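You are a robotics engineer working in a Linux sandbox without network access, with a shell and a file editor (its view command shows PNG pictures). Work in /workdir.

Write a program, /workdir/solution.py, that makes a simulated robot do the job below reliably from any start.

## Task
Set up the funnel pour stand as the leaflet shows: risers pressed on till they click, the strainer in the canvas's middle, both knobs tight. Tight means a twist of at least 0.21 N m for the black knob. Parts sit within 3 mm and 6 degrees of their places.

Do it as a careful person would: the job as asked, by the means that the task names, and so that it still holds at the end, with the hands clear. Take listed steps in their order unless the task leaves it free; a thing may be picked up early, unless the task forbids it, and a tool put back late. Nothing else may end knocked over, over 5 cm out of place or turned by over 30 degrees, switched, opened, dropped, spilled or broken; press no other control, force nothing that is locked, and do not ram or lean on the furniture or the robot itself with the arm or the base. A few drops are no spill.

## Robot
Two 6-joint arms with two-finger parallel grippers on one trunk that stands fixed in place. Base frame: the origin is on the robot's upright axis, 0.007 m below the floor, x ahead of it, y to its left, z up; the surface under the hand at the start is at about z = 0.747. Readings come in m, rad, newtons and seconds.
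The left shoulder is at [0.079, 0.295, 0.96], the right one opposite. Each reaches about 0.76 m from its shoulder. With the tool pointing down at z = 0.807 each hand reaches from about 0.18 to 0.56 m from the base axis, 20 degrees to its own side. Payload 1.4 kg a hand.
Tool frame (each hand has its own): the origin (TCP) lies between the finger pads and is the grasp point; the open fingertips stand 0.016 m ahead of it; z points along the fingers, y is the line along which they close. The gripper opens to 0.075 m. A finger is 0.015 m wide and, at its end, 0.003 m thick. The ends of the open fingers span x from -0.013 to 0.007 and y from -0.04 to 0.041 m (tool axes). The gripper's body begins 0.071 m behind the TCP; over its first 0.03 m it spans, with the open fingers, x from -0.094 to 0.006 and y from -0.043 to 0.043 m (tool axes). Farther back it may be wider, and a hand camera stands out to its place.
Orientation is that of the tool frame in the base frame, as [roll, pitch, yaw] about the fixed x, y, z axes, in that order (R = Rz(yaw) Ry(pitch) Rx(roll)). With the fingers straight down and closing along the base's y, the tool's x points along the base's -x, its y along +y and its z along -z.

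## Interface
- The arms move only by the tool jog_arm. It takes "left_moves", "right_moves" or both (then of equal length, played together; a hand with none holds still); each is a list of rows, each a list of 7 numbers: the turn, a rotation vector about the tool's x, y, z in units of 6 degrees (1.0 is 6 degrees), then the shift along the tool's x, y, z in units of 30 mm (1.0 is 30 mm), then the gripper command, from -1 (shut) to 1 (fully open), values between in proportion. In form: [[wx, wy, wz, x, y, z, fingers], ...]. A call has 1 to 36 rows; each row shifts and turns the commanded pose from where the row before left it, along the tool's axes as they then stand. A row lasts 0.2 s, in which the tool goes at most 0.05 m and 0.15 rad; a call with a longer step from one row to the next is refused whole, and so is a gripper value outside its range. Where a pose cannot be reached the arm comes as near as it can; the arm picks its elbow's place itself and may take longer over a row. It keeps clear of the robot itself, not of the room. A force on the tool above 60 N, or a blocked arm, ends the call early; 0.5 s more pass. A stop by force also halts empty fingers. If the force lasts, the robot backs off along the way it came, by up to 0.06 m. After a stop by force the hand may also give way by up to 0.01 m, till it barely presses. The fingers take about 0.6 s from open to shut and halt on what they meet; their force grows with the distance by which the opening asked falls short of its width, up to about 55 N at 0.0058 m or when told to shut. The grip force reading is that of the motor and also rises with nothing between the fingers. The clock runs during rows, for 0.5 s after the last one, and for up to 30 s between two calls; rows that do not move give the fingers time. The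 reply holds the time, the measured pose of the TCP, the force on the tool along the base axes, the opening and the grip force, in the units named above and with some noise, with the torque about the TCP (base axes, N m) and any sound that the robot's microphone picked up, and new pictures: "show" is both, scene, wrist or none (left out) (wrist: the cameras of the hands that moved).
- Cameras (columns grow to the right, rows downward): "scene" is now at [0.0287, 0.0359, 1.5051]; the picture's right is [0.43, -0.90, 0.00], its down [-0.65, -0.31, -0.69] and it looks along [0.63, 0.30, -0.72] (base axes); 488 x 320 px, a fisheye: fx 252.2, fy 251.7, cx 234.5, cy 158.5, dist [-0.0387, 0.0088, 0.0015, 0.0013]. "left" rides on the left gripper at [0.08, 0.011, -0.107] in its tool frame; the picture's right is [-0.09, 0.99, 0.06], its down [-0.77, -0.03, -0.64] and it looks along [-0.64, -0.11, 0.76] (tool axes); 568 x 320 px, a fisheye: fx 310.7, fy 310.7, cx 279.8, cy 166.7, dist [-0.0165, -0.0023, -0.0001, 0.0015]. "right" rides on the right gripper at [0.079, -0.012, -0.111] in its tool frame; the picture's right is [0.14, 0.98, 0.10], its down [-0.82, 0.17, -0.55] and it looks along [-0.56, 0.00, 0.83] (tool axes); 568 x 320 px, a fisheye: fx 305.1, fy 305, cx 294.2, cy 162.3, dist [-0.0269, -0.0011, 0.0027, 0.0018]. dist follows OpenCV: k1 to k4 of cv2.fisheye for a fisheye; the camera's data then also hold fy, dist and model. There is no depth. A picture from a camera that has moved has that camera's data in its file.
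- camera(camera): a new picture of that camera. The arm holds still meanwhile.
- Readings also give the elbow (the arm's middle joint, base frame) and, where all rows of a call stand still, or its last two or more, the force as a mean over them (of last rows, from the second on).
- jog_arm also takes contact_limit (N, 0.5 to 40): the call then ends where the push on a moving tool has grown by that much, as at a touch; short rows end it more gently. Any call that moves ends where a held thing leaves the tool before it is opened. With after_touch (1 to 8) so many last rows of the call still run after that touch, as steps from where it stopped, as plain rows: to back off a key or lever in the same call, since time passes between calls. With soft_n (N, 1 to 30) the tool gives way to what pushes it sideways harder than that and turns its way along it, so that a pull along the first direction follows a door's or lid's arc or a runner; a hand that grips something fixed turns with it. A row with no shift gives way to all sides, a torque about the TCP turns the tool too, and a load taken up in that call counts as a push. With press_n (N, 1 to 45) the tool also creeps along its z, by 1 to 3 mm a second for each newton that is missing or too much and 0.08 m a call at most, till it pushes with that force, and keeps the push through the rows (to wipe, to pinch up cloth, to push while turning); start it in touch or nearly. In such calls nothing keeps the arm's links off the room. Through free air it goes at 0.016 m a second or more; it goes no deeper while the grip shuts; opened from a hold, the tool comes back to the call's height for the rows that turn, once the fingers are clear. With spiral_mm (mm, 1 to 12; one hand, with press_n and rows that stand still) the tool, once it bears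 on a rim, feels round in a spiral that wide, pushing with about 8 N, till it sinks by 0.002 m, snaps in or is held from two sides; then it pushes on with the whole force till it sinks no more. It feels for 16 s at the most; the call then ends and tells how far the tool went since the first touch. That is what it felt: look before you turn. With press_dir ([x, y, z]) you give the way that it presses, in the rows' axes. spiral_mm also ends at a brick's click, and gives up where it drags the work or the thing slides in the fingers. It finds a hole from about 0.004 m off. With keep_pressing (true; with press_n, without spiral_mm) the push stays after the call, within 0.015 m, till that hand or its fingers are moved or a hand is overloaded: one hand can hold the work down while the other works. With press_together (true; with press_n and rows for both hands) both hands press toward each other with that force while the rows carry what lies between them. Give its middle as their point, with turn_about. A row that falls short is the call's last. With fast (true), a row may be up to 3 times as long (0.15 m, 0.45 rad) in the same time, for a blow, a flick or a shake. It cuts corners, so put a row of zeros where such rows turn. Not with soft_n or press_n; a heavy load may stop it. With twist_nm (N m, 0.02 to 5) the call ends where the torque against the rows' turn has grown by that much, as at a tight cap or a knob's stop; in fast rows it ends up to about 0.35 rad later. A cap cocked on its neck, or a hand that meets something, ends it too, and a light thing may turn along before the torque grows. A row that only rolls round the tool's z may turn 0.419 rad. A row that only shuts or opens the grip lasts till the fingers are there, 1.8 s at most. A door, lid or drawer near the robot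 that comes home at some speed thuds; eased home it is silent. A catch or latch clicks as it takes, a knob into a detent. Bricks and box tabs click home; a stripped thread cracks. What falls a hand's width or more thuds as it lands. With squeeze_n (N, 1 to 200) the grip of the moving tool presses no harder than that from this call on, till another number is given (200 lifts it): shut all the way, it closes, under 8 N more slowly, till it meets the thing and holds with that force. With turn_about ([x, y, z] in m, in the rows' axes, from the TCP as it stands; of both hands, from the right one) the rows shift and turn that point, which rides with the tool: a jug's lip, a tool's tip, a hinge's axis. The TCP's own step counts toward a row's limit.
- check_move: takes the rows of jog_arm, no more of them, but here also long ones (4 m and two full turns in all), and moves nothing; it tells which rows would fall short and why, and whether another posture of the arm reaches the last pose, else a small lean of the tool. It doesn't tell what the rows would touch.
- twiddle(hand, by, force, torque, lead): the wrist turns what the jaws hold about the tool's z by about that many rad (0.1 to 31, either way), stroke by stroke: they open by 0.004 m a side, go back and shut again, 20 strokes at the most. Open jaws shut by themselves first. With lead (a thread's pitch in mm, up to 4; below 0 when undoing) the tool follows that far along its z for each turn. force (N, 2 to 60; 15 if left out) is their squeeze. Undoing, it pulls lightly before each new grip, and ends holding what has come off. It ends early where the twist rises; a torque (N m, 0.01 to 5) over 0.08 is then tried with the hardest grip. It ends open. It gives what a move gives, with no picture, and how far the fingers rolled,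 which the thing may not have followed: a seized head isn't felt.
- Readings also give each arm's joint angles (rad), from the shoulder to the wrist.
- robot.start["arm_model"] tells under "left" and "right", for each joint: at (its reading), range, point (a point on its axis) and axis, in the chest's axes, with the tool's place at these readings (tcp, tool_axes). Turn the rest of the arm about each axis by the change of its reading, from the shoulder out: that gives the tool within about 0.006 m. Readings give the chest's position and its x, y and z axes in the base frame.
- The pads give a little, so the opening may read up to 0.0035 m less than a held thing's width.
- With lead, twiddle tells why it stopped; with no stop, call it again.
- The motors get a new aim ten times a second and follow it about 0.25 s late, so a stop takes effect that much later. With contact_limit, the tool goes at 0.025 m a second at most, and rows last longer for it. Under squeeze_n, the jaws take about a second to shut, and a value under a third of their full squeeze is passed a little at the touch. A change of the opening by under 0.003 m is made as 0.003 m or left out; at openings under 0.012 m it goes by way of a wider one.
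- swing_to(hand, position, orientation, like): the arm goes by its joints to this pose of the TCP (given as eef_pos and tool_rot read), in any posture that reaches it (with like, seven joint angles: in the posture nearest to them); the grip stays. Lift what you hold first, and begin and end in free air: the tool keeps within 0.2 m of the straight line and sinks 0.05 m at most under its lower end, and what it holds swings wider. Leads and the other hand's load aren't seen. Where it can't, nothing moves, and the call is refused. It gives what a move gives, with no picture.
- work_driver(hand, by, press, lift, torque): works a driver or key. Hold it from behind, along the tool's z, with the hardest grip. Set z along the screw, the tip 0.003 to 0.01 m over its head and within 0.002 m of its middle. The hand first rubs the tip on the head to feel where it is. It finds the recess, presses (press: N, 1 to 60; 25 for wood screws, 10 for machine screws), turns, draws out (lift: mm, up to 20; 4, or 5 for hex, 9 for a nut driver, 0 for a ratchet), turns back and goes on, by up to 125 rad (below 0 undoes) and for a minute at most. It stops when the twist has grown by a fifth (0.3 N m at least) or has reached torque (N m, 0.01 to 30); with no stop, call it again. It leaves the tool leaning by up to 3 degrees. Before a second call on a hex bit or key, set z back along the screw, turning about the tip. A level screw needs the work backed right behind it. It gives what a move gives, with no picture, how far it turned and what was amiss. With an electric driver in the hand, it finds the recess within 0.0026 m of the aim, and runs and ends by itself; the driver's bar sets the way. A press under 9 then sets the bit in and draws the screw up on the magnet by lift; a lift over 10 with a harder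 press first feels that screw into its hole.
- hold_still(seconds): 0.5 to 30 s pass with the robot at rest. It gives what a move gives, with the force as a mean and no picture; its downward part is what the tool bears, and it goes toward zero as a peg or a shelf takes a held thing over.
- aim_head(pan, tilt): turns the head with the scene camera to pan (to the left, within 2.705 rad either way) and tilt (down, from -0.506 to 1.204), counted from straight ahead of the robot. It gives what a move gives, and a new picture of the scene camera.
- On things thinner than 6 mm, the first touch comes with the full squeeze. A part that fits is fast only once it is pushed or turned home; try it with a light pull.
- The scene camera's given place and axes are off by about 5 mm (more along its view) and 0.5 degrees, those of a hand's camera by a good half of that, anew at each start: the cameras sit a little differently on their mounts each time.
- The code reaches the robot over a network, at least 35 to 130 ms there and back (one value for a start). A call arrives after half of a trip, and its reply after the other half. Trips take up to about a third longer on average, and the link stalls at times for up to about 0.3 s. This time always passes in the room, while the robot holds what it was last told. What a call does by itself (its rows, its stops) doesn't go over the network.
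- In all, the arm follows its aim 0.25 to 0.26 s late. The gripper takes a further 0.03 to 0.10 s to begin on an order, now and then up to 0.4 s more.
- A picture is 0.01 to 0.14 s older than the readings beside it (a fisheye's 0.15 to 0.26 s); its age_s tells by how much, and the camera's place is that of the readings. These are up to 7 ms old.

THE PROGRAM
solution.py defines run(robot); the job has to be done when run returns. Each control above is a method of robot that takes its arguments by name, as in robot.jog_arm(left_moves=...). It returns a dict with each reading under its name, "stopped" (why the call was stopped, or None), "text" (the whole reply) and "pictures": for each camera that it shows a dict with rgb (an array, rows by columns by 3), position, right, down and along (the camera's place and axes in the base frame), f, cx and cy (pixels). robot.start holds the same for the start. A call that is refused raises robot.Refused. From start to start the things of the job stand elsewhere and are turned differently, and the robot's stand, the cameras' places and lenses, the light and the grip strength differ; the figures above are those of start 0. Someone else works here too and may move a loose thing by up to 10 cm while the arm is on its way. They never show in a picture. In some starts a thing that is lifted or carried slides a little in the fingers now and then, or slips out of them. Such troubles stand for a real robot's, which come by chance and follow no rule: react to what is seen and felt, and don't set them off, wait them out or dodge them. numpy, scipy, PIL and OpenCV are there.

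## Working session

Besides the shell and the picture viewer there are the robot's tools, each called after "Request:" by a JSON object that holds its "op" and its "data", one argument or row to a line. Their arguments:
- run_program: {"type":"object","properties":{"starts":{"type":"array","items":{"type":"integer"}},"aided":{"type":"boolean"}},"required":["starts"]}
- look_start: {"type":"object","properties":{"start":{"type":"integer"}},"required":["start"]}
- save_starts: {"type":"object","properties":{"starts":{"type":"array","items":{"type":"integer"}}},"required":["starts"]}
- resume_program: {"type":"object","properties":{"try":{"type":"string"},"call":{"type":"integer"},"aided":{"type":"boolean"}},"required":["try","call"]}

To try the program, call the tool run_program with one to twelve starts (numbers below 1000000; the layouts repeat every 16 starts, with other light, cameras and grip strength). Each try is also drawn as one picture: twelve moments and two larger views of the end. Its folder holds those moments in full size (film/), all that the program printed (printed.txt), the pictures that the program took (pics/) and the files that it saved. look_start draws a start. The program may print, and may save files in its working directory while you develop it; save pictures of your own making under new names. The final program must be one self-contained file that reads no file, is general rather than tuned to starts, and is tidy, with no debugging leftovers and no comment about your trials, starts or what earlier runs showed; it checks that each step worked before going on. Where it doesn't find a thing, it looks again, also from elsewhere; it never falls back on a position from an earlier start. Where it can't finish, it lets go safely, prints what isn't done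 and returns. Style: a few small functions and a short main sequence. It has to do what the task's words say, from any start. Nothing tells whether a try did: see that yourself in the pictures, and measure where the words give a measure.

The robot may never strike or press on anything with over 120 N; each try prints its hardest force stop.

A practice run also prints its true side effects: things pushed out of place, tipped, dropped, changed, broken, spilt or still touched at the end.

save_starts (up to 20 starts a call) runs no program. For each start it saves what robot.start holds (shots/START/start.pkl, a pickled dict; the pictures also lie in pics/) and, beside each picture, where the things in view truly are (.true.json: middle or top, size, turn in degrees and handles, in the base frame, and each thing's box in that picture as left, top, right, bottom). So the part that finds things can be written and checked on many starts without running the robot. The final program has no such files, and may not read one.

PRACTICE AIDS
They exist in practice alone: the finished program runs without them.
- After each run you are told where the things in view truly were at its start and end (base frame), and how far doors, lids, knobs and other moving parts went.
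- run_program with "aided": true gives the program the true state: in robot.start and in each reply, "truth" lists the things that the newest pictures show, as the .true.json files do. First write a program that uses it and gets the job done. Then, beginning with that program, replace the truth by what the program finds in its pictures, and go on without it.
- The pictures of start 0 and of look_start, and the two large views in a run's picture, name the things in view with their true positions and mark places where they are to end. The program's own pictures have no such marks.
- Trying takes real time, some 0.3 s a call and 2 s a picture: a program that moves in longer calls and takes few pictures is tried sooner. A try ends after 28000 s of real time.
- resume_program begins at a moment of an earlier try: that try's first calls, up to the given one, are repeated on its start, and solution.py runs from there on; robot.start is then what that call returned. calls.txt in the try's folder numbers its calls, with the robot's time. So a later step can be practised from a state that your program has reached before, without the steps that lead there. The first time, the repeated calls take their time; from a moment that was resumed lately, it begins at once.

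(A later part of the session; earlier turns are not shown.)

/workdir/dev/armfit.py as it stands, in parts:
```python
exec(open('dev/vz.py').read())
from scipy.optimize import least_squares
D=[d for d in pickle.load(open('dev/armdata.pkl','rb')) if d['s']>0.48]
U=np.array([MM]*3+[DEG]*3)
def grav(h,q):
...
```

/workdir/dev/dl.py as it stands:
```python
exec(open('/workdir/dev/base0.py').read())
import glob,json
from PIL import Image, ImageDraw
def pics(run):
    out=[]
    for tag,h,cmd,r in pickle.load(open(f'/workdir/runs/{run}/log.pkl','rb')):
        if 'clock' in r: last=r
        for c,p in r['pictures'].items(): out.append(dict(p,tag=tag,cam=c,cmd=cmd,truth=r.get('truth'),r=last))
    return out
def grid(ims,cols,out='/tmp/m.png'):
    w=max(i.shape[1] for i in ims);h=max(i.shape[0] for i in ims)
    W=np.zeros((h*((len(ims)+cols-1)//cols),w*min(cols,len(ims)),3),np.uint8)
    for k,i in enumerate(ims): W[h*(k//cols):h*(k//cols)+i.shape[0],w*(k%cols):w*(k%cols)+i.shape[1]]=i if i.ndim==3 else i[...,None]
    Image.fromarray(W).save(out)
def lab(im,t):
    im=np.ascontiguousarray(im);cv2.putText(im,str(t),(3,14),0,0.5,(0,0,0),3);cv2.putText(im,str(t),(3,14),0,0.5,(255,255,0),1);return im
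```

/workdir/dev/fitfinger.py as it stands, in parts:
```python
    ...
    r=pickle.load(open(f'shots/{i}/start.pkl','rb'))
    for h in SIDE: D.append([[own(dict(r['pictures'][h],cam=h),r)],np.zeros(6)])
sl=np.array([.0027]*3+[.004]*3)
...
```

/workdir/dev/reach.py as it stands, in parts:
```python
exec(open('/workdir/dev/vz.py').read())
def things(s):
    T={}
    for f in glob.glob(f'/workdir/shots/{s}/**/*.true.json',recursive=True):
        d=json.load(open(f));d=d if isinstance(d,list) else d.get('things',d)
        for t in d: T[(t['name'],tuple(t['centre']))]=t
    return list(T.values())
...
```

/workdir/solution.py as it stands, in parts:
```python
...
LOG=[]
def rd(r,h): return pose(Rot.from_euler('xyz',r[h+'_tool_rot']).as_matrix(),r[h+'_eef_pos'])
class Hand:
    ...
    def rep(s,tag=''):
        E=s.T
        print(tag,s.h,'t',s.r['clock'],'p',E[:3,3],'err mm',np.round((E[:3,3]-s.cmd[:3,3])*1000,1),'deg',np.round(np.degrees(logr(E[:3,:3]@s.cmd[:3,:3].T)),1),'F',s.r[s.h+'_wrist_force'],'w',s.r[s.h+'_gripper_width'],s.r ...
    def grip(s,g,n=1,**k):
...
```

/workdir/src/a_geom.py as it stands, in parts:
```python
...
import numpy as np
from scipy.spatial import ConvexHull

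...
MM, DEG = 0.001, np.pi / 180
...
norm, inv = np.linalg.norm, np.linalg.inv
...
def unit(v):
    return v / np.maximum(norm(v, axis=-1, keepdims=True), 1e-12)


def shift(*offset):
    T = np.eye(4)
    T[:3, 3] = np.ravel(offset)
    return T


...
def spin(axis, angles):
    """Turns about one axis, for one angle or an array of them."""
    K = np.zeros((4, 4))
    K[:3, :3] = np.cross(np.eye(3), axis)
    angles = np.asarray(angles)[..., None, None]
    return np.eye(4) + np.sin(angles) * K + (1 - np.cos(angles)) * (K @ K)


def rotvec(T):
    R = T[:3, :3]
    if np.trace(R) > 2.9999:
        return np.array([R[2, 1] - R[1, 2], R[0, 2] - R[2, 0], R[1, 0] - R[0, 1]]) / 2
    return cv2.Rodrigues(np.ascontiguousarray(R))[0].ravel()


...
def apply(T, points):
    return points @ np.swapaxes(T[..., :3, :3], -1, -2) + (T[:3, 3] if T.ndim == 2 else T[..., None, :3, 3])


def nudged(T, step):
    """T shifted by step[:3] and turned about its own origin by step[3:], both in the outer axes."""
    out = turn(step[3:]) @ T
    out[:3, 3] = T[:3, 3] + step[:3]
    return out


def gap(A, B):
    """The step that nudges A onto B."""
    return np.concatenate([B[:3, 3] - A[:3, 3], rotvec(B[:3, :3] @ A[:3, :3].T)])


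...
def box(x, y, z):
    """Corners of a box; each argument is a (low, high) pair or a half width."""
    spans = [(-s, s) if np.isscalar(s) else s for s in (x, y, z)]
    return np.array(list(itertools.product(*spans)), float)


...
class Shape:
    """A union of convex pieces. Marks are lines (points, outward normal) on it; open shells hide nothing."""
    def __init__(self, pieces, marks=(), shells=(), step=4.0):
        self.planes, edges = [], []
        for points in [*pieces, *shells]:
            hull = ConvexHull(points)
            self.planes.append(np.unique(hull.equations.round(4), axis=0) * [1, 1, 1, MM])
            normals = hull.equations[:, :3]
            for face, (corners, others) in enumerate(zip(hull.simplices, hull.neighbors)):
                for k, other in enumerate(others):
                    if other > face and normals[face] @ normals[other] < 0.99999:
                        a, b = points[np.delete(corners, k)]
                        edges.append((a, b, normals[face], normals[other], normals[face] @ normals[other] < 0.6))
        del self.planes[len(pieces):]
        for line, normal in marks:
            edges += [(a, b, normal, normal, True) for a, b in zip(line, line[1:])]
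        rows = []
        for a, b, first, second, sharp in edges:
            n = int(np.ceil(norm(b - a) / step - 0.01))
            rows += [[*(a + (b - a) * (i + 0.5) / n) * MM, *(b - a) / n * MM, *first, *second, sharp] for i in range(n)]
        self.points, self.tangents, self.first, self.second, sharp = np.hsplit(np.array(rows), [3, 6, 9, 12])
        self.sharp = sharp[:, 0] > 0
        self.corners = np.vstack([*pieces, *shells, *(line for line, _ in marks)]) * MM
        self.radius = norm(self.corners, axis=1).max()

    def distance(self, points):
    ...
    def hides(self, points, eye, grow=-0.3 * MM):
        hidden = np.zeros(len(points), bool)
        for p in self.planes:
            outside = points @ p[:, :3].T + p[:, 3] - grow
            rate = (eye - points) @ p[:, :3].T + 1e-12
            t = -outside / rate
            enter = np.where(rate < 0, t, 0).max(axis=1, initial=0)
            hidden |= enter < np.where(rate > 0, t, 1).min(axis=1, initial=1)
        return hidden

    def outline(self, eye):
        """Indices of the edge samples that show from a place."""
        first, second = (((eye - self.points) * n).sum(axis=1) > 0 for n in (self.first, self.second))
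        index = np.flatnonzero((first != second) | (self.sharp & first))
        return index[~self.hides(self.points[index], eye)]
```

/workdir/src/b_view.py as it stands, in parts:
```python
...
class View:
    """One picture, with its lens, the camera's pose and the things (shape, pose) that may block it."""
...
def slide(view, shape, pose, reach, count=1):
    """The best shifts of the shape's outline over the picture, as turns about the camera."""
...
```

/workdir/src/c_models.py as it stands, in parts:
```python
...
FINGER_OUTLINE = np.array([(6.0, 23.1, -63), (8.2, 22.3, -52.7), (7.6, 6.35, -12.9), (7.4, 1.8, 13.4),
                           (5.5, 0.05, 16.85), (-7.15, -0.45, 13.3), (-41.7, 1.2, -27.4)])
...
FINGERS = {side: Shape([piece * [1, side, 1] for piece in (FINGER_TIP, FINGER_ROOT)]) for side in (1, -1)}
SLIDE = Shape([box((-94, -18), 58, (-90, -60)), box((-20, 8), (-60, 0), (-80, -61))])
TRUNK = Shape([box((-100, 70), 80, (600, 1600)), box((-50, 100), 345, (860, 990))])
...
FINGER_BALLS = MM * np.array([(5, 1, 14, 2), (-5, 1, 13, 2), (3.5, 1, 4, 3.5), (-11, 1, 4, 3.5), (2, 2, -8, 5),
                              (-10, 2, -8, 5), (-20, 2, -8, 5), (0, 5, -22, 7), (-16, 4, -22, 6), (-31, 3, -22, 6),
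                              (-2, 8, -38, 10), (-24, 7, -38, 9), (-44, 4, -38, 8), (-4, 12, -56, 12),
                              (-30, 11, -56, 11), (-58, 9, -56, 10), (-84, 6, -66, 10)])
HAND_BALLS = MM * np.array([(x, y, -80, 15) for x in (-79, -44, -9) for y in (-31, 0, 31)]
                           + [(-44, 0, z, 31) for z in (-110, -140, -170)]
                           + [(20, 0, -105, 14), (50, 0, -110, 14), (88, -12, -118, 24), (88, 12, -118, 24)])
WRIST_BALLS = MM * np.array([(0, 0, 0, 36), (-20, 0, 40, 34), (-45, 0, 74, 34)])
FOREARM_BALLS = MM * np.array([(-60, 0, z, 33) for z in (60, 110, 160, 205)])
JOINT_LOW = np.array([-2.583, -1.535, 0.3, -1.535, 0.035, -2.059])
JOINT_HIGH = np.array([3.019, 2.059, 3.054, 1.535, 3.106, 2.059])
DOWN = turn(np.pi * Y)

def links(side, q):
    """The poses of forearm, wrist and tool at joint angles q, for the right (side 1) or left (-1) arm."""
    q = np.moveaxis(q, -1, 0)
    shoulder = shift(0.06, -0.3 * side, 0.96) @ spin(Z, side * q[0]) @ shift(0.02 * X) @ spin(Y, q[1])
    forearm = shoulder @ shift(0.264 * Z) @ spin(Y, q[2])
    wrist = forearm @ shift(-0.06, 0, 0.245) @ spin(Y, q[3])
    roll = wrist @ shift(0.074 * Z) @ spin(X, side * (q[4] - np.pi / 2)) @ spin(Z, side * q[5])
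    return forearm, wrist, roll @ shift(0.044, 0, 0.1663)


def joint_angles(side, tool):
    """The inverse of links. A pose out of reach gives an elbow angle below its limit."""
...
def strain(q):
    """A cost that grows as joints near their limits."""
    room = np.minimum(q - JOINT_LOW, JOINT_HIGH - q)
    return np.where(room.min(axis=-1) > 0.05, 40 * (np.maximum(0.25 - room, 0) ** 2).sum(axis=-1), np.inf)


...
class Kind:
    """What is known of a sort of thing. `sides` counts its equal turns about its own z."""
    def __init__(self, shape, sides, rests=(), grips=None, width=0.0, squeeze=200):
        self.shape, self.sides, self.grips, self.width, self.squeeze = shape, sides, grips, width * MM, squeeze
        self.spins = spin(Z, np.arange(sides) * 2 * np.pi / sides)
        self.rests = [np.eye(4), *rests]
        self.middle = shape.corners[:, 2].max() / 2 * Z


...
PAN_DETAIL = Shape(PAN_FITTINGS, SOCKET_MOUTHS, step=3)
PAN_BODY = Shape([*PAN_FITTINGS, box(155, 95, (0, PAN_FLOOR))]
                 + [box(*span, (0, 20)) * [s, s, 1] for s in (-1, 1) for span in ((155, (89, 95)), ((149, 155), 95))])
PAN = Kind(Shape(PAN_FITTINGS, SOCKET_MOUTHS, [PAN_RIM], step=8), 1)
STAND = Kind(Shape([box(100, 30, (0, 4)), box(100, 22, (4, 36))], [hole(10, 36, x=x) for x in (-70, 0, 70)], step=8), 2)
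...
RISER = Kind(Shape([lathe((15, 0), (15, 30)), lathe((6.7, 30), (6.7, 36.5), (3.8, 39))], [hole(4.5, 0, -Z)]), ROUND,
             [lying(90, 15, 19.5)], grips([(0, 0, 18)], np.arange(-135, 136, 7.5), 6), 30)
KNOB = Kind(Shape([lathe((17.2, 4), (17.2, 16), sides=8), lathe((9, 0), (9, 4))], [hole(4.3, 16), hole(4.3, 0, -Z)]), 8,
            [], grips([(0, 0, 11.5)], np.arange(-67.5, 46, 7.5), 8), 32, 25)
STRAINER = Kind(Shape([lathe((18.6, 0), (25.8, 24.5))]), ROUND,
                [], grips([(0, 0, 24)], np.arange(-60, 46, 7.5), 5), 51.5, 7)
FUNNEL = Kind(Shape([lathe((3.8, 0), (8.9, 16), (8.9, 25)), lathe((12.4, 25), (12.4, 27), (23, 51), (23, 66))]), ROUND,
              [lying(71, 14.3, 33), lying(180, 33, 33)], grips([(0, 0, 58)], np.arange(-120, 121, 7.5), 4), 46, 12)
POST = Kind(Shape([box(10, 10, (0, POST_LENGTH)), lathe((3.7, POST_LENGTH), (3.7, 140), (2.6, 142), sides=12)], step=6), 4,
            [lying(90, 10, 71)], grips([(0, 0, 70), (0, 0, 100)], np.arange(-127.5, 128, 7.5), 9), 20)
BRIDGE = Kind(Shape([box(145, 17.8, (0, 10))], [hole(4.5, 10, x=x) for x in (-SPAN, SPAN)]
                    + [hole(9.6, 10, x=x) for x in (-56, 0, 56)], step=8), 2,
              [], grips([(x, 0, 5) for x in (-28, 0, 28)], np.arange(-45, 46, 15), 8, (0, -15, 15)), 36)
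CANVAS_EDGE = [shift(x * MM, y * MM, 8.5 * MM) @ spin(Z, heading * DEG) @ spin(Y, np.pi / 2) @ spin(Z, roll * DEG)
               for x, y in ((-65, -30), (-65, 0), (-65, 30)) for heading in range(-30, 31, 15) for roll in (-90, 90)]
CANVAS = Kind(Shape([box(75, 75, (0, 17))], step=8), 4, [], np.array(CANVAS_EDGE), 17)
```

```bash
cd /workdir && python3 - <<'E'
p='/workdir/src/a_geom.py';s=open(p).read()
s=s.replace('''        self.radius = norm(self.corners, axis=1).max()
''','''        self.centre = (self.corners.max(axis=0) + self.corners.min(axis=0)) / 2
        self.half = np.ptp(self.corners, axis=0) / 2
        self.radius = norm(self.corners - self.centre, axis=1).max()
''')
s=s.replace('''        hidden = np.zeros(len(points), bool)
        for p in self.planes:
            outside = points @ p[:, :3].T + p[:, 3] - grow
            rate = (eye - points) @ p[:, :3].T + 1e-12
            t = -outside / rate
            enter = np.where(rate < 0, t, 0).max(axis=1, initial=0)
            hidden |= enter < np.where(rate > 0, t, 1).min(axis=1, initial=1)
        return hidden

    def outline(self, eye):
        """Indices of the edge samples that show from a place."""
        first, second = (((eye - self.points) * n).sum(axis=1) > 0 for n in (self.first, self.second))
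        index = np.flatnonzero((first != second) | (self.sharp & first))
        return index[~self.hides(self.points[index], eye)]
''','''        hidden = np.zeros(len(points), bool)
        near = norm(np.cross(unit(points - eye), self.centre - eye), axis=1) < self.radius + 2 * MM
        for p in self.planes if near.any() else ():
            rate = (eye - points[near]) @ p[:, :3].T + 1e-12
            t = (grow - points[near] @ p[:, :3].T - p[:, 3]) / rate
            hidden[near] |= np.where(rate < 0, t, 0).max(axis=1, initial=0) < np.where(rate > 0, t, 1).min(axis=1, initial=1)
        return hidden

    def facing(self, eye):
        first, second = (((eye - self.points) * n).sum(axis=1) > 0 for n in (self.first, self.second))
        return np.flatnonzero((first != second) | (self.sharp & first))

    def outline(self, eye):
        """Indices of the edge samples that show from a place."""
        index = self.facing(eye)
        return index[~self.hides(self.points[index], eye)]
''')
s=s.replace('from scipy.spatial import ConvexHull','from scipy.optimize import least_squares\nfrom scipy.spatial import ConvexHull\nfrom scipy.spatial.transform import Rotation')
open(p,'w').write(s)
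p='/workdir/src/c_models.py';s=open(p).read()
s=s.replace('''CANVAS = Kind(Shape([box(75, 75, (0, 17))], step=8), 4, [], np.array(CANVAS_EDGE), 17)
''','''CANVAS = Kind(Shape([box(75, 75, (0, 17))], step=8), 4, [], np.array(CANVAS_EDGE), 17)
CANVAS.spins = np.array([side @ shift(-0.065, 0, 0.0085) @ spin(Y, dip * DEG) @ shift(0.065, 0, -0.0085)
                         for side in CANVAS.spins for dip in (6, 10, 14)])
PAN.body = PAN_BODY
''')
s=s.replace('''        self.middle = shape.corners[:, 2].max() / 2 * Z
''','''        self.body = shape
''')
open(p,'w').write(s)
E
cat > src/d_arm.py <<'E'


# ---------------------------------------------------------------- the arms

OPEN = 0.075
FRICTION = np.array([3, 20, 12, 14, 10, 10]) / 1000  # rad by which a joint's command leads before it moves
RAISE = np.array([0, -0.1, 0, 0.1, 0, 0])
OUTLOOKS = np.array([spin(Z, heading * DEG) @ spin(X, lean * DEG) @ spin(Y, tilt * DEG) @ DOWN
                     for heading in range(0, 360, 15) for tilt in range(-30, 46, 15) for lean in range(-60, 61, 20)])


class Trouble(Exception):
    """A step didn't work; the part's job starts over from a fresh look."""


class Arm:
    """One arm. Joint angles q are as its motors read them; tool poses are where the tool truly is."""

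    def __init__(self, robot, name, bench):
        self.robot, self.name, self.bench = robot, name, bench
        self.side = 1 if name == "right" else -1
        self.error = np.zeros(9)
        self.note(robot.start)
        self.aim, self.opening, self.held, self.hold = self.q, OPEN, None, None
        self.parked = joint_angles(self.side, shift(0.16, -0.54 * self.side, 1.0) @ spin(Z, -1.1 * self.side) @ DOWN)
        self.mount = inv(self.tool) @ View(robot.start["pictures"][name]).pose

    def note(self, reply):
        self.reply, self.width = reply, reply[self.name + "_gripper_width"]
        roll, pitch, yaw = reply[self.name + "_tool_rot"]
        self.reading = shift(reply[self.name + "_eef_pos"]) @ spin(Z, yaw) @ spin(Y, pitch) @ spin(X, roll)
        self.q = joint_angles(self.side, self.reading)

    def frames(self, q):
        return [shift(self.error[6:]) @ link for link in links(self.side, q + self.error[:6])]

    def joints(self, tool):
        return joint_angles(self.side, shift(-self.error[6:]) @ tool) - self.error[:6]

    @property
    def tool(self):
        return self.frames(self.q)[2]

    def room(self, q, opening, ignore=None, load=None):
        """Each ball's clearance at joint angles q, in units of what a ball of its size should have."""
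        forearm, wrist, tool = self.frames(q)
        finger = FINGER_BALLS + [0, opening / 2, 0, 0]
        hand = np.vstack([HAND_BALLS, finger, finger * [1, -1, 1, 1], np.zeros((0, 4)) if load is None else load])
        groups = (tool, hand), (wrist, WRIST_BALLS), (forearm, FOREARM_BALLS)
        centres = np.concatenate([apply(pose, balls[:, :3]) for pose, balls in groups], axis=1)
        radii = np.concatenate([balls[:, 3] for _, balls in groups])
        room = self.bench.distance(centres, radii + 0.03, ignore)
        camera = slice(len(HAND_BALLS) - 2, len(HAND_BALLS))
        room[:, camera] = np.minimum(room[:, camera], norm(centres[:, camera, None] - centres[:, None, -7:], axis=3).min(axis=2) - 0.03)
        return (room - radii) / (4 * MM + 0.4 * radii)

    def effort(self, tools, opening, ignore=None):
        """A cost for each tool pose; infinite where it is out of reach or in something's way."""
        q = self.joints(tools)
        cost = strain(q)
        fine = np.isfinite(cost)
        if fine.any():
            room = self.room(q[fine], opening, ignore)
            cost[fine] += np.where(room.min(axis=1) > 0.05, (np.maximum(1 - room, 0) ** 2).sum(axis=1), np.inf)
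        return cost

    def jog(self, aims, **options):
        """Sends the commanded pose through these joint angles, one row each."""
        poses = links(self.side, np.array([self.aim, *aims]))[2]
        rows = [np.r_[rotvec(step) / (6 * DEG), step[:3, 3] / 0.03, 2 * self.opening / OPEN - 1].tolist()
                for step in inv(poses[:-1]) @ poses[1:]]
        self.aim = aims[-1]
        for first in range(0, len(rows), 36):
            self.note(self.robot.jog_arm(**{self.name + "_moves": rows[first:first + 36]}, show="none", **options))
            if self.reply["stopped"]:
                break
        return self.reply

    def relax(self):
        """Puts the commanded pose where the tool is."""
        self.aim = self.q
        self.note(self.robot.swing_to(hand=self.name, position=self.reading[:3, 3].tolist(), like=np.insert(self.q, 2, 0).tolist(),
                                      orientation=Rotation.from_matrix(self.reading[:3, :3]).as_euler("xyz").tolist()))

    def follow(self, path, pace=0.035, **options):
        """Moves through joint angles, at pace metres a row, with each joint's command leading by its friction."""
        aims, here, lead = [self.aim], self.q, (self.aim - self.q).clip(-2.5 * FRICTION, 2.5 * FRICTION)
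        for q in path:
            sense = np.sign(q - here) * (abs(q - here) > 0.1 * FRICTION)
            lead = np.where(sense == 0, lead, sense * np.maximum(sense * lead, FRICTION))
            aims += list(np.linspace(here, q, 8) + lead)
            here = q
        aims = np.array(aims)
        poses = links(self.side, aims)[2]
        steps = np.array([gap(a, b) for a, b in zip(poses, poses[1:])])
        along = np.r_[0, np.cumsum(np.maximum(norm(steps[:, :3], axis=1) / pace, norm(steps[:, 3:], axis=1) / 0.13) + 1e-9)]
        marks = along[-1] - np.r_[np.arange(1.0, along[-1])[::-1], 0.4, 0.1, 0, 0]
        reply = self.jog(np.column_stack([np.interp(marks, along, joint) for joint in aims.T]), **options)
        if reply["stopped"]:
            self.relax()
            if not options:
                raise Trouble(reply["stopped"])
        return reply

    def move(self, tool, pace=0.02, **options):
        """Moves the tool in a straight line."""
        step = gap(self.tool, tool)
        parts = np.linspace(0, 1, 2 + int(norm(step[:3]) / 0.03 + norm(step[3:]) / 0.2))[1:]
        return self.follow([self.joints(nudged(self.tool, step * part)) for part in parts], pace, **options)

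    def travel(self, goal):
        """Goes to joint angles by the lowest way that clears everything."""
        load = None
        if self.held:
            points = self.held.kind.shape.points
            load = np.insert(apply(self.hold, points[::1 + len(points) // 60]), 3, 2 * MM, axis=1)
        ways = []
        for up, down in sorted(itertools.product((0, 1, 2, 3, 5, 7), repeat=2), key=sum):
            vias = [(q + k * RAISE).clip(JOINT_LOW + 0.04, JOINT_HIGH - 0.04) for q, k in ((self.q, up), (goal, down)) if k]
            path = [self.q, *vias, goal]
            q = np.vstack([np.linspace(a, b, 2 + int(abs(b - a).max() / 0.04)) for a, b in zip(path, path[1:])])
            room = self.room(q, self.width, self.held, load).min(axis=1)
            along = np.r_[0, np.cumsum(abs(np.diff(q, axis=0)).max(axis=1))]
            wanted = np.minimum(np.minimum(room[0] + 3 * along, room[-1] + 3 * (along[-1] - along)) - 0.1, 2.0)
            ways.append((np.maximum(wanted - room, 0).sum(), path[1:]))
            if ways[-1][0] == 0:
                break
        self.follow(min(ways, key=lambda way: way[0])[1])

    def grip(self, opening, squeeze=200):
        self.opening = min(opening, OPEN)
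        self.jog([self.aim], squeeze_n=squeeze)

    def look(self):
        view = View(self.robot.camera(camera=self.name)["pictures"][self.name])
        view.pose, view.blockers = self.tool @ self.mount, hand_blockers(self.tool, self.width)
        return view

    def outlooks(self, point, distance):
        """Joint angles from which the camera sees a point beyond the fingertips, with a cost for each."""
        sight = unit(0.03 * Z - self.mount[:3, 3])
        tools = np.concatenate([shift(point) @ OUTLOOKS @ shift(-self.mount[:3, 3] - far * distance * sight) for far in (1, 1.3, 1.7)])
        q = self.joints(tools)
        cost = np.repeat([0, 0.8, 2], len(OUTLOOKS)) + 4 * (1 + tools[:, 2, :3] @ sight) + 0.15 * abs(q - self.q).max(axis=1)
        best = np.argsort(cost + strain(q))[:300]
        cost = cost[best] + self.effort(shift(-0.02 * Z) @ tools[best], OPEN) / 2 + strain(q[best]) / 2
        order = np.argsort(cost)[:np.isfinite(cost).sum()]
        return q[best][order], cost[order]
E
cat > src/e_bench.py <<'E'


# ---------------------------------------------------------------- the bench

class Thing:
    def __init__(self, name, kind):
        self.name, self.kind, self.pose, self.placed = name, kind, None, False

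    @property
    def centre(self):
        return apply(self.pose, self.kind.shape.centre)


class Bench:
    """The table, what is on it and the two arms that work there."""

    def __init__(self, robot):
        self.robot, self.table, self.fixtures = robot, 0.74, [(TRUNK, np.eye(4))]
        self.pan = Thing("pan", PAN)
        self.things = [self.pan]
        self.arms = [Arm(robot, name, self) for name in ("right", "left")]

    def obstacles(self, ignore=None):
        return self.fixtures + [(t.kind.body, t.pose) for t in self.things if t is not ignore and t.pose is not None]

    def distance(self, points, reach, ignore=None):
        """How far points lie from the table and from the things that come within reach."""
        room = points[..., 2] - self.table
        for shape, pose in self.obstacles(ignore):
            local = apply(inv(pose), points)
            near = (abs(local - shape.centre) - shape.half).max(axis=-1) < reach
            room[near] = np.minimum(room[near], shape.distance(local[near]))
        return room

    def use(self, arm):
        """Gets every other arm out of the way."""
        for other in self.arms:
            if other is not arm and abs(other.q - other.parked).max() > 0.2:
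                other.travel(other.parked)
        return arm


def sight_pan(bench, arm, reach):
    view, guess = arm.look(), bench.pan.pose
    slack = [0.02] * 3 + [0.1] * 3
    rough = max((fit([view], PAN.shape, move @ guess, slack, widths=(8, 5, 2.5, 1.3))
                 for move in slide(view, PAN.shape, guess, reach, 3)), key=lambda found: found[1])
    pose, score, info = fit([view], PAN_DETAIL, rough[0], slack, widths=(3, 2, 1.3))
    return view, pose, score, info


def calibrate(bench):
    """Finds each arm's joint errors, its camera's seat and the pan's pose from pictures of the pan."""
    first, sightings = bench.pan.pose, []
    spread = np.r_[0.008, 0.008, 0.008, 0.015, np.tile(np.r_[np.array([1, 1.5, 1.5, 2, 2, 4]) * DEG, [1.5 * MM] * 3], 2)]

    def misfit(x):
        values = x * spread
        bench.pan.pose = nudged(first, np.r_[values[:3], 0, 0, values[3]])
        bench.arms[0].error, bench.arms[1].error = values[4:13], values[13:]
        return np.concatenate([x] + [weight @ gap(arm.frames(q)[2] @ arm.mount @ seen, bench.pan.pose) for arm, q, seen, weight in sightings])

    x = np.zeros(len(spread))
    for arm in bench.arms:
        choices, cost = bench.use(arm).outlooks(bench.pan.centre, 0.29)
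        apart, views, given = np.full(len(choices), 2.0), [], arm.mount
        while len(views) < 8 and sum(s[0] is arm for s in sightings) < 5:
            goal = choices[np.argmax(apart - 0.3 * cost)]
            apart = np.minimum(apart, norm(choices - goal, axis=1))
            arm.travel(goal)
            view, pose, score, info = sight_pan(bench, arm, 44)
            if score > 0.42:
                noise = 4 * inv(info + np.eye(6)) + np.diag([0.8 * MM] * 3 + [0.3 * DEG] * 3) ** 2
                sightings.append((arm, arm.q, inv(view.pose) @ pose, np.linalg.cholesky(inv(noise)).T))
            log("sight", arm.name, score, gap(pose, bench.pan.pose) * 1000)
            view.pose, view.blockers = given, []
            views.append(view)
            arm.mount = inv(fit(views, finger_outline(OPEN), np.eye(4), [0.003] * 3 + [0.004] * 3, widths=(12, 8, 5, 2.5, 1.3))[0]) @ given
            x = least_squares(misfit, x, loss="soft_l1", f_scale=2).x
            misfit(x)
            bench.table = bench.pan.pose[2, 3]
        if sum(s[0] is arm for s in sightings) < 3:
            raise Trouble("the %s hand's camera doesn't find the pan" % arm.name)
    log("calibrated", x, misfit(x)[len(x):].std(), bench.pan.pose[:3, 3])
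E
cat > dev/hook.py <<'E'

# ---- development hooks
import pickle, time, traceback
np.set_printoptions(precision=2, suppress=True, linewidth=220)
LOG, LINES, STATE = [], [], {}
def log(*a):
    LINES.append("%6.1f #%d " % (STATE.get('clock', 0), STATE.get('calls', 0)) + " ".join("%.3f" % x if isinstance(x, float) else str(x) for x in a))
class Spy:
    def __init__(s, robot): s.r = robot; s.start = robot.start; s.Refused = robot.Refused; s.see(robot.start)
    def see(s, r):
        STATE['clock'] = r.get('clock', STATE.get('clock', 0))
        if r.get('truth'): STATE['truth'] = r['truth']
    def __getattr__(s, n):
        def call(**k):
            STATE['calls'] = STATE.get('calls', 0) + 1
            r = getattr(s.r, n)(**k); s.see(r)
            LOG.append(dict(n=n, k=k, r=r, i=STATE['calls']))
            if 'clock' in r:
                extra = [l for l in r['text'].split('\n') if not l.startswith(('clock', 'left_', 'right_', 'chest', 'head', 'left joints', 'right joints'))]
                if extra: log('   >', n, ' | '.join(extra))
            return r
        return call
_look = Arm.look
def look(self):
    v = _look(self); b = self.bench
    LOG[-1].update(pose=v.pose, tool=self.tool, width=self.width, q=self.q, mount=self.mount, table=b.table, things=[(t.name, t.pose) for t in b.things], tag=STATE.get('tag'), held=self.held and self.held.name, hold=self.hold)
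    return v
Arm.look = look
def true_pose(t, kind):
    return shift(t['centre']) @ spin(Z, (t['yaw'] + (180 if kind is POST else 0)) * DEG) @ spin(Y, t['tilt'] * DEG) @ shift(-kind.shape.centre[2] * Z)
KINDS = {'drip pan': PAN, 'primed canvas': CANVAS, 'pink strainer': STRAINER, 'square post': POST, 'oak bridge': BRIDGE, 'purple funnel': FUNNEL, 'white funnel': FUNNEL, 'teal funnel': FUNNEL, 'yellow riser': RISER, 'black knob': KNOB, 'funnel stand': STAND}
def wrap(main):
    def run(robot):
        try: main(Spy(robot))
        except Exception: print(traceback.format_exc()[-700:]); log(traceback.format_exc())
        finally:
            log('cpu', time.process_time())
            open('log.txt', 'w').write("\n".join(LINES) + "\n"); pickle.dump(LOG, open('log.pkl', 'wb'))
    return run
E
cat > dev/e7.py <<'E'
def main(robot):
    bench = Bench(robot)
    bench.use(None)
    T = {}
    for pan, tilt in ((0.45, 1.0), (-0.45, 1.0), (0, 1.0)):
        for t in robot.aim_head(pan=pan, tilt=tilt)['truth']: T[t['name'], tuple(np.round(t['centre'], 2))] = t
    for t in T.values():
        if t['name'] in KINDS:
            th = bench.pan if t['name'] == 'drip pan' else Thing(t['name'], KINDS[t['name']])
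            th.pose = true_pose(t, th.kind)
            if th is not bench.pan: bench.things.append(th)
    P = bench.pan.pose
    bench.pan.pose = nudged(P, np.r_[0.004, -0.004, 0.005, 0, 0, 0.008]); bench.table = bench.pan.pose[2, 3]
    STATE['tag'] = 'calib'
    calibrate(bench)
    print('pan err', gap(P, bench.pan.pose) * 1000)
    for arm in bench.arms[::-1]:
        bench.use(arm)
        for th in sorted(bench.things[1:], key=lambda t: t.centre[1]):
            if (th.centre[1] > 0.05) == (arm.side < 0):
                STATE['tag'] = th.name
                q, c = arm.outlooks(th.centre, 0.22 + 0.6 * th.kind.shape.radius)
                arm.travel(q[0]); arm.look()
                log(th.name, c[0], 'err', gap(arm.frames(q[0])[2], arm.tool) * 1000, 'lag', (arm.aim - arm.q) * 1000)
    bench.use(None)
    robot.aim_head(pan=0, tilt=1.0)
run = wrap(main)
E
cat > dev/build.sh <<'E'
#!/bin/bash
cd /workdir; cat src/[a-y]_*.py dev/hook.py dev/$1.py > solution.py; python3 -c "
import time;t=time.time();exec(open('solution.py').read());print('ok %.1fs'%(time.time()-t))"
E
chmod +x dev/build.sh; dev/build.sh e7
```

```text
ok 0.5s
```

Request:
{"op": "run_program", "data": {
  "starts": [3],
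  "aided": true
}}

```text
start 3: the program ran to its end; ended at 18 s after 7 calls; force stops 0; side effects: none; picture: runs/010_start3/film.png
truly, at the start (base frame, m): drip pan middle [0.42, 0.065, 0.758], turned -91.0 degrees; primed canvas middle [0.39, 0.366, 0.786], turned 74.0 degrees; pink strainer middle [0.333, -0.188, 0.753], turned 27.0 degrees; square post middle [0.276, 0.373, 0.751], turned 85.0 degrees; square post middle [0.326, 0.339, 0.751], turned 93.0 degrees; oak bridge middle [0.27, 0.049, 0.76], turned 90.0 degrees; purple funnel middle [0.353, -0.327, 0.774], turned 63.0 degrees; white funnel middle [0.393, -0.221, 0.755], turned 117.0 degrees; teal funnel middle [0.287, -0.41, 0.774], turned -154.0 degrees; yellow riser middle [0.264, -0.163, 0.756], turned 139.0 degrees; yellow riser middle [0.547, -0.182, 0.756], turned -159.0 degrees; yellow riser middle [0.264, -0.326, 0.756], turned -143.0 degrees; yellow riser middle [0.439, -0.393, 0.756], turned -80.0 degrees; black knob middle [0.238, -0.245, 0.749], turned 111.0 degrees; black knob middle [0.6, -0.343, 0.749], turned 137.0 degrees; wooden trestle middle [0.27, 0.049, 0.748], turned -90.0 degrees
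truly, at the end (base frame, m): drip pan middle [0.42, 0.065, 0.758], turned -91.0 degrees; primed canvas middle [0.39, 0.366, 0.786], turned 74.0 degrees; pink strainer middle [0.333, -0.188, 0.753], turned 27.0 degrees; square post middle [0.276, 0.373, 0.751], turned 85.0 degrees; square post middle [0.326, 0.339, 0.751], turned 93.0 degrees; oak bridge middle [0.27, 0.049, 0.76], turned 90.0 degrees; purple funnel middle [0.353, -0.327, 0.774], turned 63.0 degrees; white funnel middle [0.393, -0.221, 0.755], turned 117.0 degrees; teal funnel middle [0.287, -0.41, 0.774], turned -154.0 degrees; yellow riser middle [0.264, -0.163, 0.756], turned 139.0 degrees; yellow riser middle [0.547, -0.182, 0.756], turned -159.0 degrees; yellow riser middle [0.264, -0.326, 0.756], turned -143.0 degrees; yellow riser middle [0.439, -0.393, 0.756], turned -80.0 degrees; black knob middle [0.238, -0.245, 0.749], turned 111.0 degrees; black knob middle [0.6, -0.343, 0.749], turned 137.0 degrees; wooden trestle middle [0.27, 0.049, 0.748], turned -90.0 degrees
 ~~~~^^^^^^^^^^^^
  File "solution.py", line 685, in main
    calibrate(bench)
    ~~~~~~~~~^^^^^^^
  File "solution.py", line 618, in calibrate
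    view, pose, score, info = sight_pan(bench, arm, 44)
                              ~~~~~~~~~^^^^^^^^^^^^^^^^
  File "solution.py", line 591, in sight_pan
    view, guess = arm.look(), bench.pan.pose
                  ~~~~~~~~^^
  File "solution.py", line 656, in look
    v = _look(self); b = self.bench
  File "solution.py", line 535, in look
    view.pose, view.blockers = self.tool @ self.mount, hand_blockers(self.tool, self.width)
                                                       ^^^^^^^^^^^^^
NameError: name 'hand_blockers' is not defined
```

```bash
cd /workdir && python3 - <<'E'
p='/workdir/src/c_models.py';s=open(p).read()
s=s.replace('''def links(side, q):''','''def hand_blockers(tool, width):
    return [(SLIDE, tool)] + [(FINGERS[side], tool @ shift(side * width / 2 * Y)) for side in FINGERS]


def finger_outline(width):
    return Shape([], [((FINGER_OUTLINE + width / MM / 2 * Y) * [1, side, 1], X) for side in (1, -1)], step=2)


def links(side, q):''')
open(p,'w').write(s)
E
cat > dev/check.py <<'E'
import dis,builtins,time,types
t=time.time();c=compile(open('/workdir/solution.py').read(),'solution.py','exec');G={};exec(c,G)
def walk(c):
    for i in dis.get_instructions(c):
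        if i.opname=='LOAD_GLOBAL' and i.argval not in G and not hasattr(builtins,i.argval): print('UNDEFINED',i.argval,'in',c.co_name)
    for k in c.co_consts:
        if isinstance(k,types.CodeType): walk(k)
walk(c);print('ok %.1fs'%(time.time()-t))
E
cat > dev/build.sh <<'E'
#!/bin/bash
cd /workdir; cat src/[a-y]_*.py dev/hook.py dev/$1.py > solution.py; python3 dev/check.py
E
dev/build.sh e7
```

```text
ok 0.6s
```

Request:
{"op": "run_program", "data": {
  "starts": [3],
  "aided": true
}}

```text
start 3: the program ran to its end; ended at 78 s after 29 calls; force stops 0; side effects: none; picture: runs/011_start3/film.png
truly, at the start (base frame, m): drip pan middle [0.42, 0.065, 0.758], turned -91.0 degrees; primed canvas middle [0.39, 0.366, 0.786], turned 74.0 degrees; pink strainer middle [0.333, -0.188, 0.753], turned 27.0 degrees; square post middle [0.276, 0.373, 0.751], turned 85.0 degrees; square post middle [0.326, 0.339, 0.751], turned 93.0 degrees; oak bridge middle [0.27, 0.049, 0.76], turned 90.0 degrees; purple funnel middle [0.353, -0.327, 0.774], turned 63.0 degrees; white funnel middle [0.393, -0.221, 0.755], turned 117.0 degrees; teal funnel middle [0.287, -0.41, 0.774], turned -154.0 degrees; yellow riser middle [0.264, -0.163, 0.756], turned 139.0 degrees; yellow riser middle [0.547, -0.182, 0.756], turned -159.0 degrees; yellow riser middle [0.264, -0.326, 0.756], turned -143.0 degrees; yellow riser middle [0.439, -0.393, 0.756], turned -80.0 degrees; black knob middle [0.238, -0.245, 0.749], turned 111.0 degrees; black knob middle [0.6, -0.343, 0.749], turned 137.0 degrees; wooden trestle middle [0.27, 0.049, 0.748], turned -90.0 degrees
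truly, at the end (base frame, m): drip pan middle [0.42, 0.065, 0.758], turned -91.0 degrees; primed canvas middle [0.39, 0.366, 0.786], turned 74.0 degrees; pink strainer middle [0.333, -0.188, 0.753], turned 27.0 degrees; square post middle [0.326, 0.339, 0.751], turned 93.0 degrees; oak bridge middle [0.27, 0.049, 0.76], turned 90.0 degrees; purple funnel middle [0.353, -0.327, 0.774], turned 63.0 degrees; white funnel middle [0.393, -0.221, 0.755], turned 117.0 degrees; teal funnel middle [0.287, -0.41, 0.774], turned -154.0 degrees; yellow riser middle [0.264, -0.163, 0.756], turned 139.0 degrees; yellow riser middle [0.547, -0.182, 0.756], turned -159.0 degrees; yellow riser middle [0.264, -0.326, 0.756], turned -143.0 degrees; yellow riser middle [0.439, -0.393, 0.756], turned -80.0 degrees; black knob middle [0.238, -0.245, 0.749], turned 111.0 degrees; black knob middle [0.6, -0.343, 0.749], turned 137.0 degrees; wooden trestle middle [0.27, 0.049, 0.748], turned -90.0 degrees; funnel stand middle [0.47, -0.226, 0.759], turned -56.0 degrees
pan err [ -2.43 -15.05   3.55   0.     0.   -41.34]
, in follow
    reply = self.jog(np.column_stack([np.interp(marks, along, joint) for joint in aims.T]), **options)
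  File "solution.py", line 481, in jog
    self.note(self.robot.jog_arm(**{self.name + "_moves": rows[first:first + 36]}, show="none", **options))
              ~~~~~~~~~~~~~~~~~~^^^^^^^^^^^^^^^^^^^^^^^^^^^^^^^^^^^^^^^^^^^^^^^^^^^^^^^^^^^^^^^^^^^^^^^^^^
  File "solution.py", line 655, in call
    r = getattr(s.r, n)(**k); s.see(r)
           ~~~~~~~~~~~~^^
Refused: row 2 steps farther than a row can; nothing moved
```

```bash
cd /workdir && cut -c1-250 runs/011_start3/log.txt
```

```text
  18.1 #7 sight right 0.617 [ -5.68 -18.57   0.56 -45.89 107.5  -26.84]
  27.3 #10 sight right 0.596 [  5.18  -5.17  -5.16 -15.71 -12.38   1.83]
  33.0 #12 sight right 0.551 [ -8.31   3.79   0.58 -10.76  -7.51  18.29]
  38.4 #14 sight right 0.579 [-0.65 -2.99  2.68 26.66  1.16  2.5 ]
  47.4 #17 sight right 0.577 [0.25 1.3  2.41 2.84 4.29 3.91]
  58.2 #20 sight left 0.550 [-13.56   7.53   0.06  33.46 -51.9   16.67]
  65.3 #22 sight left 0.542 [ -3.26  -9.64   3.23   5.69 -75.35   3.42]
  68.4 #24 sight left 0.572 [-3.5  -0.2   0.43 19.21  8.66 -3.36]
  73.2 #25    > jog_arm left hand out of reach, approached as far as the arm can: row 18 (row 18: the arm would meet the robot's body; short by 0.005 m and 0.122 rad)
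  73.2 #26 sight left 0.552 [-2.1  -0.91 -0.4  11.57  1.96 -4.22]
  77.7 #27    > jog_arm left hand out of reach, approached as far as the arm can: row 18 (row 18: the arm would meet the robot's body; short by 0.009 m and 0.052 rad)
  77.7 #28 sight left 0.527 [ -2.45  -6.33  -2.91   6.05  10.68 -26.61]
  77.7 #28 calibrated [-0.8  -1.38 -0.18 -3.29 -2.96 -0.11  0.32  2.5   0.02  0.38  1.03  0.25 -0.02  2.   -0.09 -0.56 -0.18  0.6   0.2  -0.84 -0.04  0.05] 1.458 [0.42 0.05 0.74]
  77.7 #29 Traceback (most recent call last):
  File "solution.py", line 673, in run
    try: main(Spy(robot))
         ~~~~^^^^^^^^^^^^
  File "solution.py", line 701, in main
    arm.travel(q[0]); arm.look()
    ~~~~~~~~~~^^^^^^
  File "solution.py", line 535, in travel
    self.follow(min(ways, key=lambda way: way[0])[1])
    ~~~~~~~~~~~^^^^^^^^^^^^^^^^^^^^^^^^^^^^^^^^^^^^^^
  File "solution.py", line 505, in follow
    reply = self.jog(np.column_stack([np.interp(marks, along, joint) for joint in aims.T]), **options)
  File "solution.py", line 481, in jog
    self.note(self.robot.jog_arm(**{self.name + "_moves": rows[first:first + 36]}, show="none", **options))
              ~~~~~~~~~~~~~~~~~~^^^^^^^^^^^^^^^^^^^^^^^^^^^^^^^^^^^^^^^^^^^^^^^^^^^^^^^^^^^^^^^^^^^^^^^^^^
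  File "solution.py", line 655, in call
    r = getattr(s.r, n)(**k); s.see(r)
           ~~~~~~~~~~~~^^
Refused: row 2 steps farther than a row can; nothing moved

  77.7 #29 cpu 3.728
```

```bash
cd /workdir && cat > dev/e8.py <<'E'
def main(robot):
    bench = Bench(robot)
    bench.use(None)
    rng = np.random.default_rng(0); out = []
    for arm in bench.arms:
        arm.relax(); A = links(arm.side, arm.aim)[2]; n = 0
        while n < 450:
            q = rng.uniform([-1.2, -0.6, 0.35, -1.5, 0.08, -2.0], [1.7, 1.6, 2.9, 1.5, 3.06, 2.0])
            T = links(arm.side, q)[2]
            if not (0.75 < T[2, 3] < 1.05 and T[0, 3] > 0.15 and T[2, 2] < 0.1): continue
            n += 1; D = inv(A) @ T
            r = robot.r.check_move(**{arm.name + '_moves': [np.r_[rotvec(D) / 6 / DEG, D[:3, 3] / 0.03, 1].tolist()]})
            out.append((arm.side, q, r['text']))
    pickle.dump(out, open('chk.pkl', 'wb'))
run = wrap(main)
E
dev/build.sh e8
```

```text
ok 0.6s
```

Request:
{"op": "run_program", "data": {
  "starts": [3],
  "aided": true
}}

```text
start 3: the program ran to its end; ended at 88 s after 904 calls; force stops 0; side effects: none; picture: runs/012_start3/film.png
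truly, at the start (base frame, m): drip pan middle [0.42, 0.065, 0.758], turned -91.0 degrees; primed canvas middle [0.39, 0.366, 0.786], turned 74.0 degrees; pink strainer middle [0.333, -0.188, 0.753], turned 27.0 degrees; square post middle [0.276, 0.373, 0.751], turned 85.0 degrees; square post middle [0.326, 0.339, 0.751], turned 93.0 degrees; oak bridge middle [0.27, 0.049, 0.76], turned 90.0 degrees; purple funnel middle [0.353, -0.327, 0.774], turned 63.0 degrees; white funnel middle [0.393, -0.221, 0.755], turned 117.0 degrees; teal funnel middle [0.287, -0.41, 0.774], turned -154.0 degrees; yellow riser middle [0.264, -0.163, 0.756], turned 139.0 degrees; yellow riser middle [0.547, -0.182, 0.756], turned -159.0 degrees; yellow riser middle [0.264, -0.326, 0.756], turned -143.0 degrees; yellow riser middle [0.439, -0.393, 0.756], turned -80.0 degrees; black knob middle [0.238, -0.245, 0.749], turned 111.0 degrees; black knob middle [0.6, -0.343, 0.749], turned 137.0 degrees; wooden trestle middle [0.27, 0.049, 0.748], turned -90.0 degrees
truly, at the end (base frame, m): drip pan middle [0.42, 0.065, 0.758], turned -91.0 degrees; primed canvas middle [0.39, 0.366, 0.786], turned 74.0 degrees; pink strainer middle [0.333, -0.188, 0.753], turned 27.0 degrees; square post middle [0.276, 0.373, 0.751], turned 85.0 degrees; square post middle [0.326, 0.339, 0.751], turned 93.0 degrees; oak bridge middle [0.27, 0.049, 0.76], turned 90.0 degrees; purple funnel middle [0.353, -0.327, 0.774], turned 63.0 degrees; white funnel middle [0.393, -0.221, 0.755], turned 117.0 degrees; teal funnel middle [0.287, -0.41, 0.774], turned -154.0 degrees; yellow riser middle [0.264, -0.163, 0.756], turned 139.0 degrees; yellow riser middle [0.547, -0.182, 0.756], turned -159.0 degrees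; yellow riser middle [0.264, -0.326, 0.756], turned -143.0 degrees; yellow riser middle [0.439, -0.393, 0.756], turned -80.0 degrees; black knob middle [0.238, -0.245, 0.749], turned 111.0 degrees; black knob middle [0.6, -0.343, 0.749], turned 137.0 degrees; white box lid flap middle [0.344, 0.86, 0.742], turned to 0.0 degrees (shut 90.0, open 0.0)
truly, parts that move: white box lid flap turns from 90 (shut) to 0 (open) degrees: 0 at the start, 0 to 0 on the way, 0 at the end
```

```bash
cd /workdir && cat > /tmp/t.py <<'E'
exec(open('/workdir/dev/vz.py').read())
import re
from collections import Counter
D=pickle.load(open('runs/012_start3/chk.pkl','rb'))
for l,n in Counter(re.sub(r'-?\d+\.?\d*','#',t).replace('left','right')[:170] for s,q,t in D).most_common(12): print(n,l)
E
python3 /tmp/t.py
```

```text
629 every row is in reach
86 right hand would fall short: row # (row #: joint # at its end (# is at the shoulder); short by # m and # rad; another posture of the arm reaches the last pose)
66 right hand would fall short: row # (row #: the arm would meet the robot's body; short by # m and # rad; no clear posture reaches the last pose from here)
66 right hand would fall short: row # (row #: the arm would meet the robot's body; short by # m and # rad; no clear posture reaches the last pose from here; it does with the
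41 right hand would fall short: row # (row #: the arm would meet the robot's body; short by # m and # rad; another posture of the arm reaches the last pose)
5 right hand would fall short: row # (row #: joint # at its end (# is at the shoulder); short by # m and # rad; no clear posture reaches the last pose from here; it does wi
4 right hand would fall short: row # (row #: joint # at its end (# is at the shoulder); short by # m and # rad; no clear posture reaches the last pose from here)
1 right hand would fall short: row # (row #: joint #, # at its end (# is at the shoulder); short by # m and # rad; another posture of the arm reaches the last pose)
1 right hand would fall short: row # (row #: the arm would meet the other arm; short by # m and # rad; no clear posture reaches the last pose from here)
1 right hand would fall short: row # (row #: the arm can't take that pose from this posture; short by # m and # rad; another posture of the arm reaches the last pose)
```

```bash
cd /workdir && cat > /tmp/t.py <<'E'
exec(open('/workdir/dev/vz.py').read())
D=pickle.load(open('runs/012_start3/chk.pkl','rb'))
S=np.array([d[0] for d in D]);Q=np.array([d[1] for d in D]);bad=np.array(['no clear' in d[2] for d in D])
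F=[np.array([links(s,q)[k] for s,q in zip(S,Q)]) for k in range(3)]
ims=[]
def sc(a,b,t,m=slice(None)):
    im=np.full((300,300,3),255,np.uint8)
    for x,y,z,s in zip(a[m],b[m],bad[m],S[m]): cv2.circle(im,(int(5+290*(x-a.min())/np.ptp(a)),int(295-275*(y-b.min())/np.ptp(b))),2,((255,0,0) if s>0 else (255,0,255)) if z else (0,160,0),-1)
    ims.append(lab(im,t+' %.2f %.2f %.2f %.2f'%(a.min(),a.max(),b.min(),b.max())))
cam=apply(F[2],np.array([[.088,0,-.118]]))[:,0];r=np.hypot(cam[:,0]-.06,cam[:,1]+.3*S)
sc(Q[:,4],Q[:,5],'q4,q5');sc(Q[:,2],Q[:,3],'q2,q3');sc(cam[:,0],cam[:,1]*S,'cam');
c=apply(inv(F[0])@F[2],np.array([[.088,0,-.118]]))[:,0];sc(c[:,0],c[:,2],'camfa');sc(F[2][:,0,3],F[2][:,1,3]*S,'tcp');sc(Q[:,3],Q[:,4],'q3,q4')
grid(ims,3)
E
python3 /tmp/t.py
```

```text
(no output)
```

View /tmp/m.png

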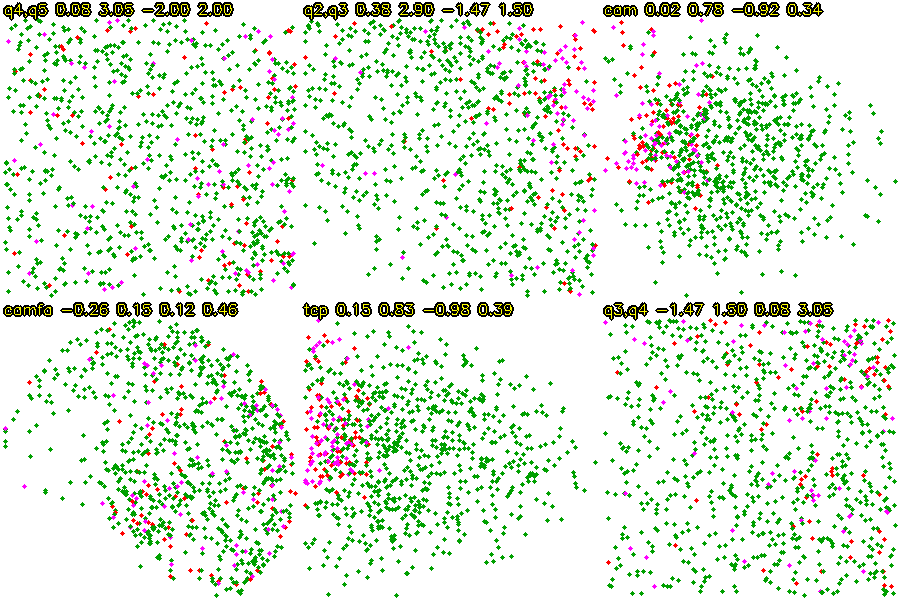

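```bash
cd /workdir && cat > dev/selfc.py <<'E'
exec(open('/workdir/dev/vz.py').read())
D=pickle.load(open('runs/012_start3/chk.pkl','rb'))
S=np.array([d[0] for d in D]);Q=np.array([d[1] for d in D]);bad=np.array(['no clear' in d[2] for d in D])
F=[np.array([links(s,q)[k] for s,q in zip(S,Q)]) for k in range(3)]
fb=FINGER_BALLS+[0,.0375,0,0];hand=np.vstack([HAND_BALLS[:-2],fb,fb*[1,-1,1,1]])
def seg(p,a,b):
    a,b=a[:,None],b[:,None];t=(((p-a)*(b-a)).sum(-1)/((b-a)**2).sum(-1)).clip(0,1)[...,None];return norm(p-a-t*(b-a),axis=-1)
H=np.concatenate([apply(F[2],hand[:,:3]),apply(F[1],WRIST_BALLS[:,:3])],1);R=np.r_[hand[:,3],WRIST_BALLS[:,3]]
def model(p):
    cx,cz,cr,bx,z0,z1,br,ur,fr,fz,tr,fx,tx=p/1000
    C=apply(F[2],np.array([[cx,0,cz]]));P=np.concatenate([C,H],1);r=np.r_[cr,R];o=np.ones(len(S))
    b=lambda x,z:np.c_[x*o,-.3*S,z*o]
    return np.array([(seg(P,b(bx,z0),b(bx,z1))-r).min(1)-br,(seg(P[:,:-3],b(.07,.96),F[0][:,:3,3])-r[:-3]).min(1)-ur,
      seg(C,*apply(F[0],np.array([[fx,0,0],[fx,0,fz]])).transpose(1,0,2))[:,0]-cr-fr,(norm(P[...,:2]-[tx,0],axis=-1)-r).min(1)-tr])
from scipy.optimize import minimize
p0=np.array([88,-118,40,60,850,960,70,45,45,245,100,-60,0.])
f=lambda p:(np.logaddexp(0,model(p).min(0)*np.where(bad,1,-1)/.004)).sum()+(((p-p0)/60)**2).sum()
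p=minimize(f,p0,method='BFGS',options=dict(eps=.1,maxiter=80)).x;print(p.round());m=model(p);d=m.min(0)
print('bad',np.sort(d[bad])[-12:]*1e3,'\ngood',np.sort(d[~bad])[:12]*1e3,np.bincount(m.argmin(0)[bad]))
E
python3 dev/selfc.py
```

```text
[-37. -78.  26. -27. 811. 905. 188.  49.  73. 286.  14. -43. 115.]
bad [25.0463 26.1265 26.7046 27.0649 28.5631 29.1284 29.8636 35.0516 36.9175 38.4549 39.5673 40.5518] 
good [-40.1829 -23.704  -21.1729 -21.0847 -18.9713 -17.9331 -17.2904 -17.2074 -15.0281 -11.6287 -10.9143 -10.6136] [78  0 37 27]
```

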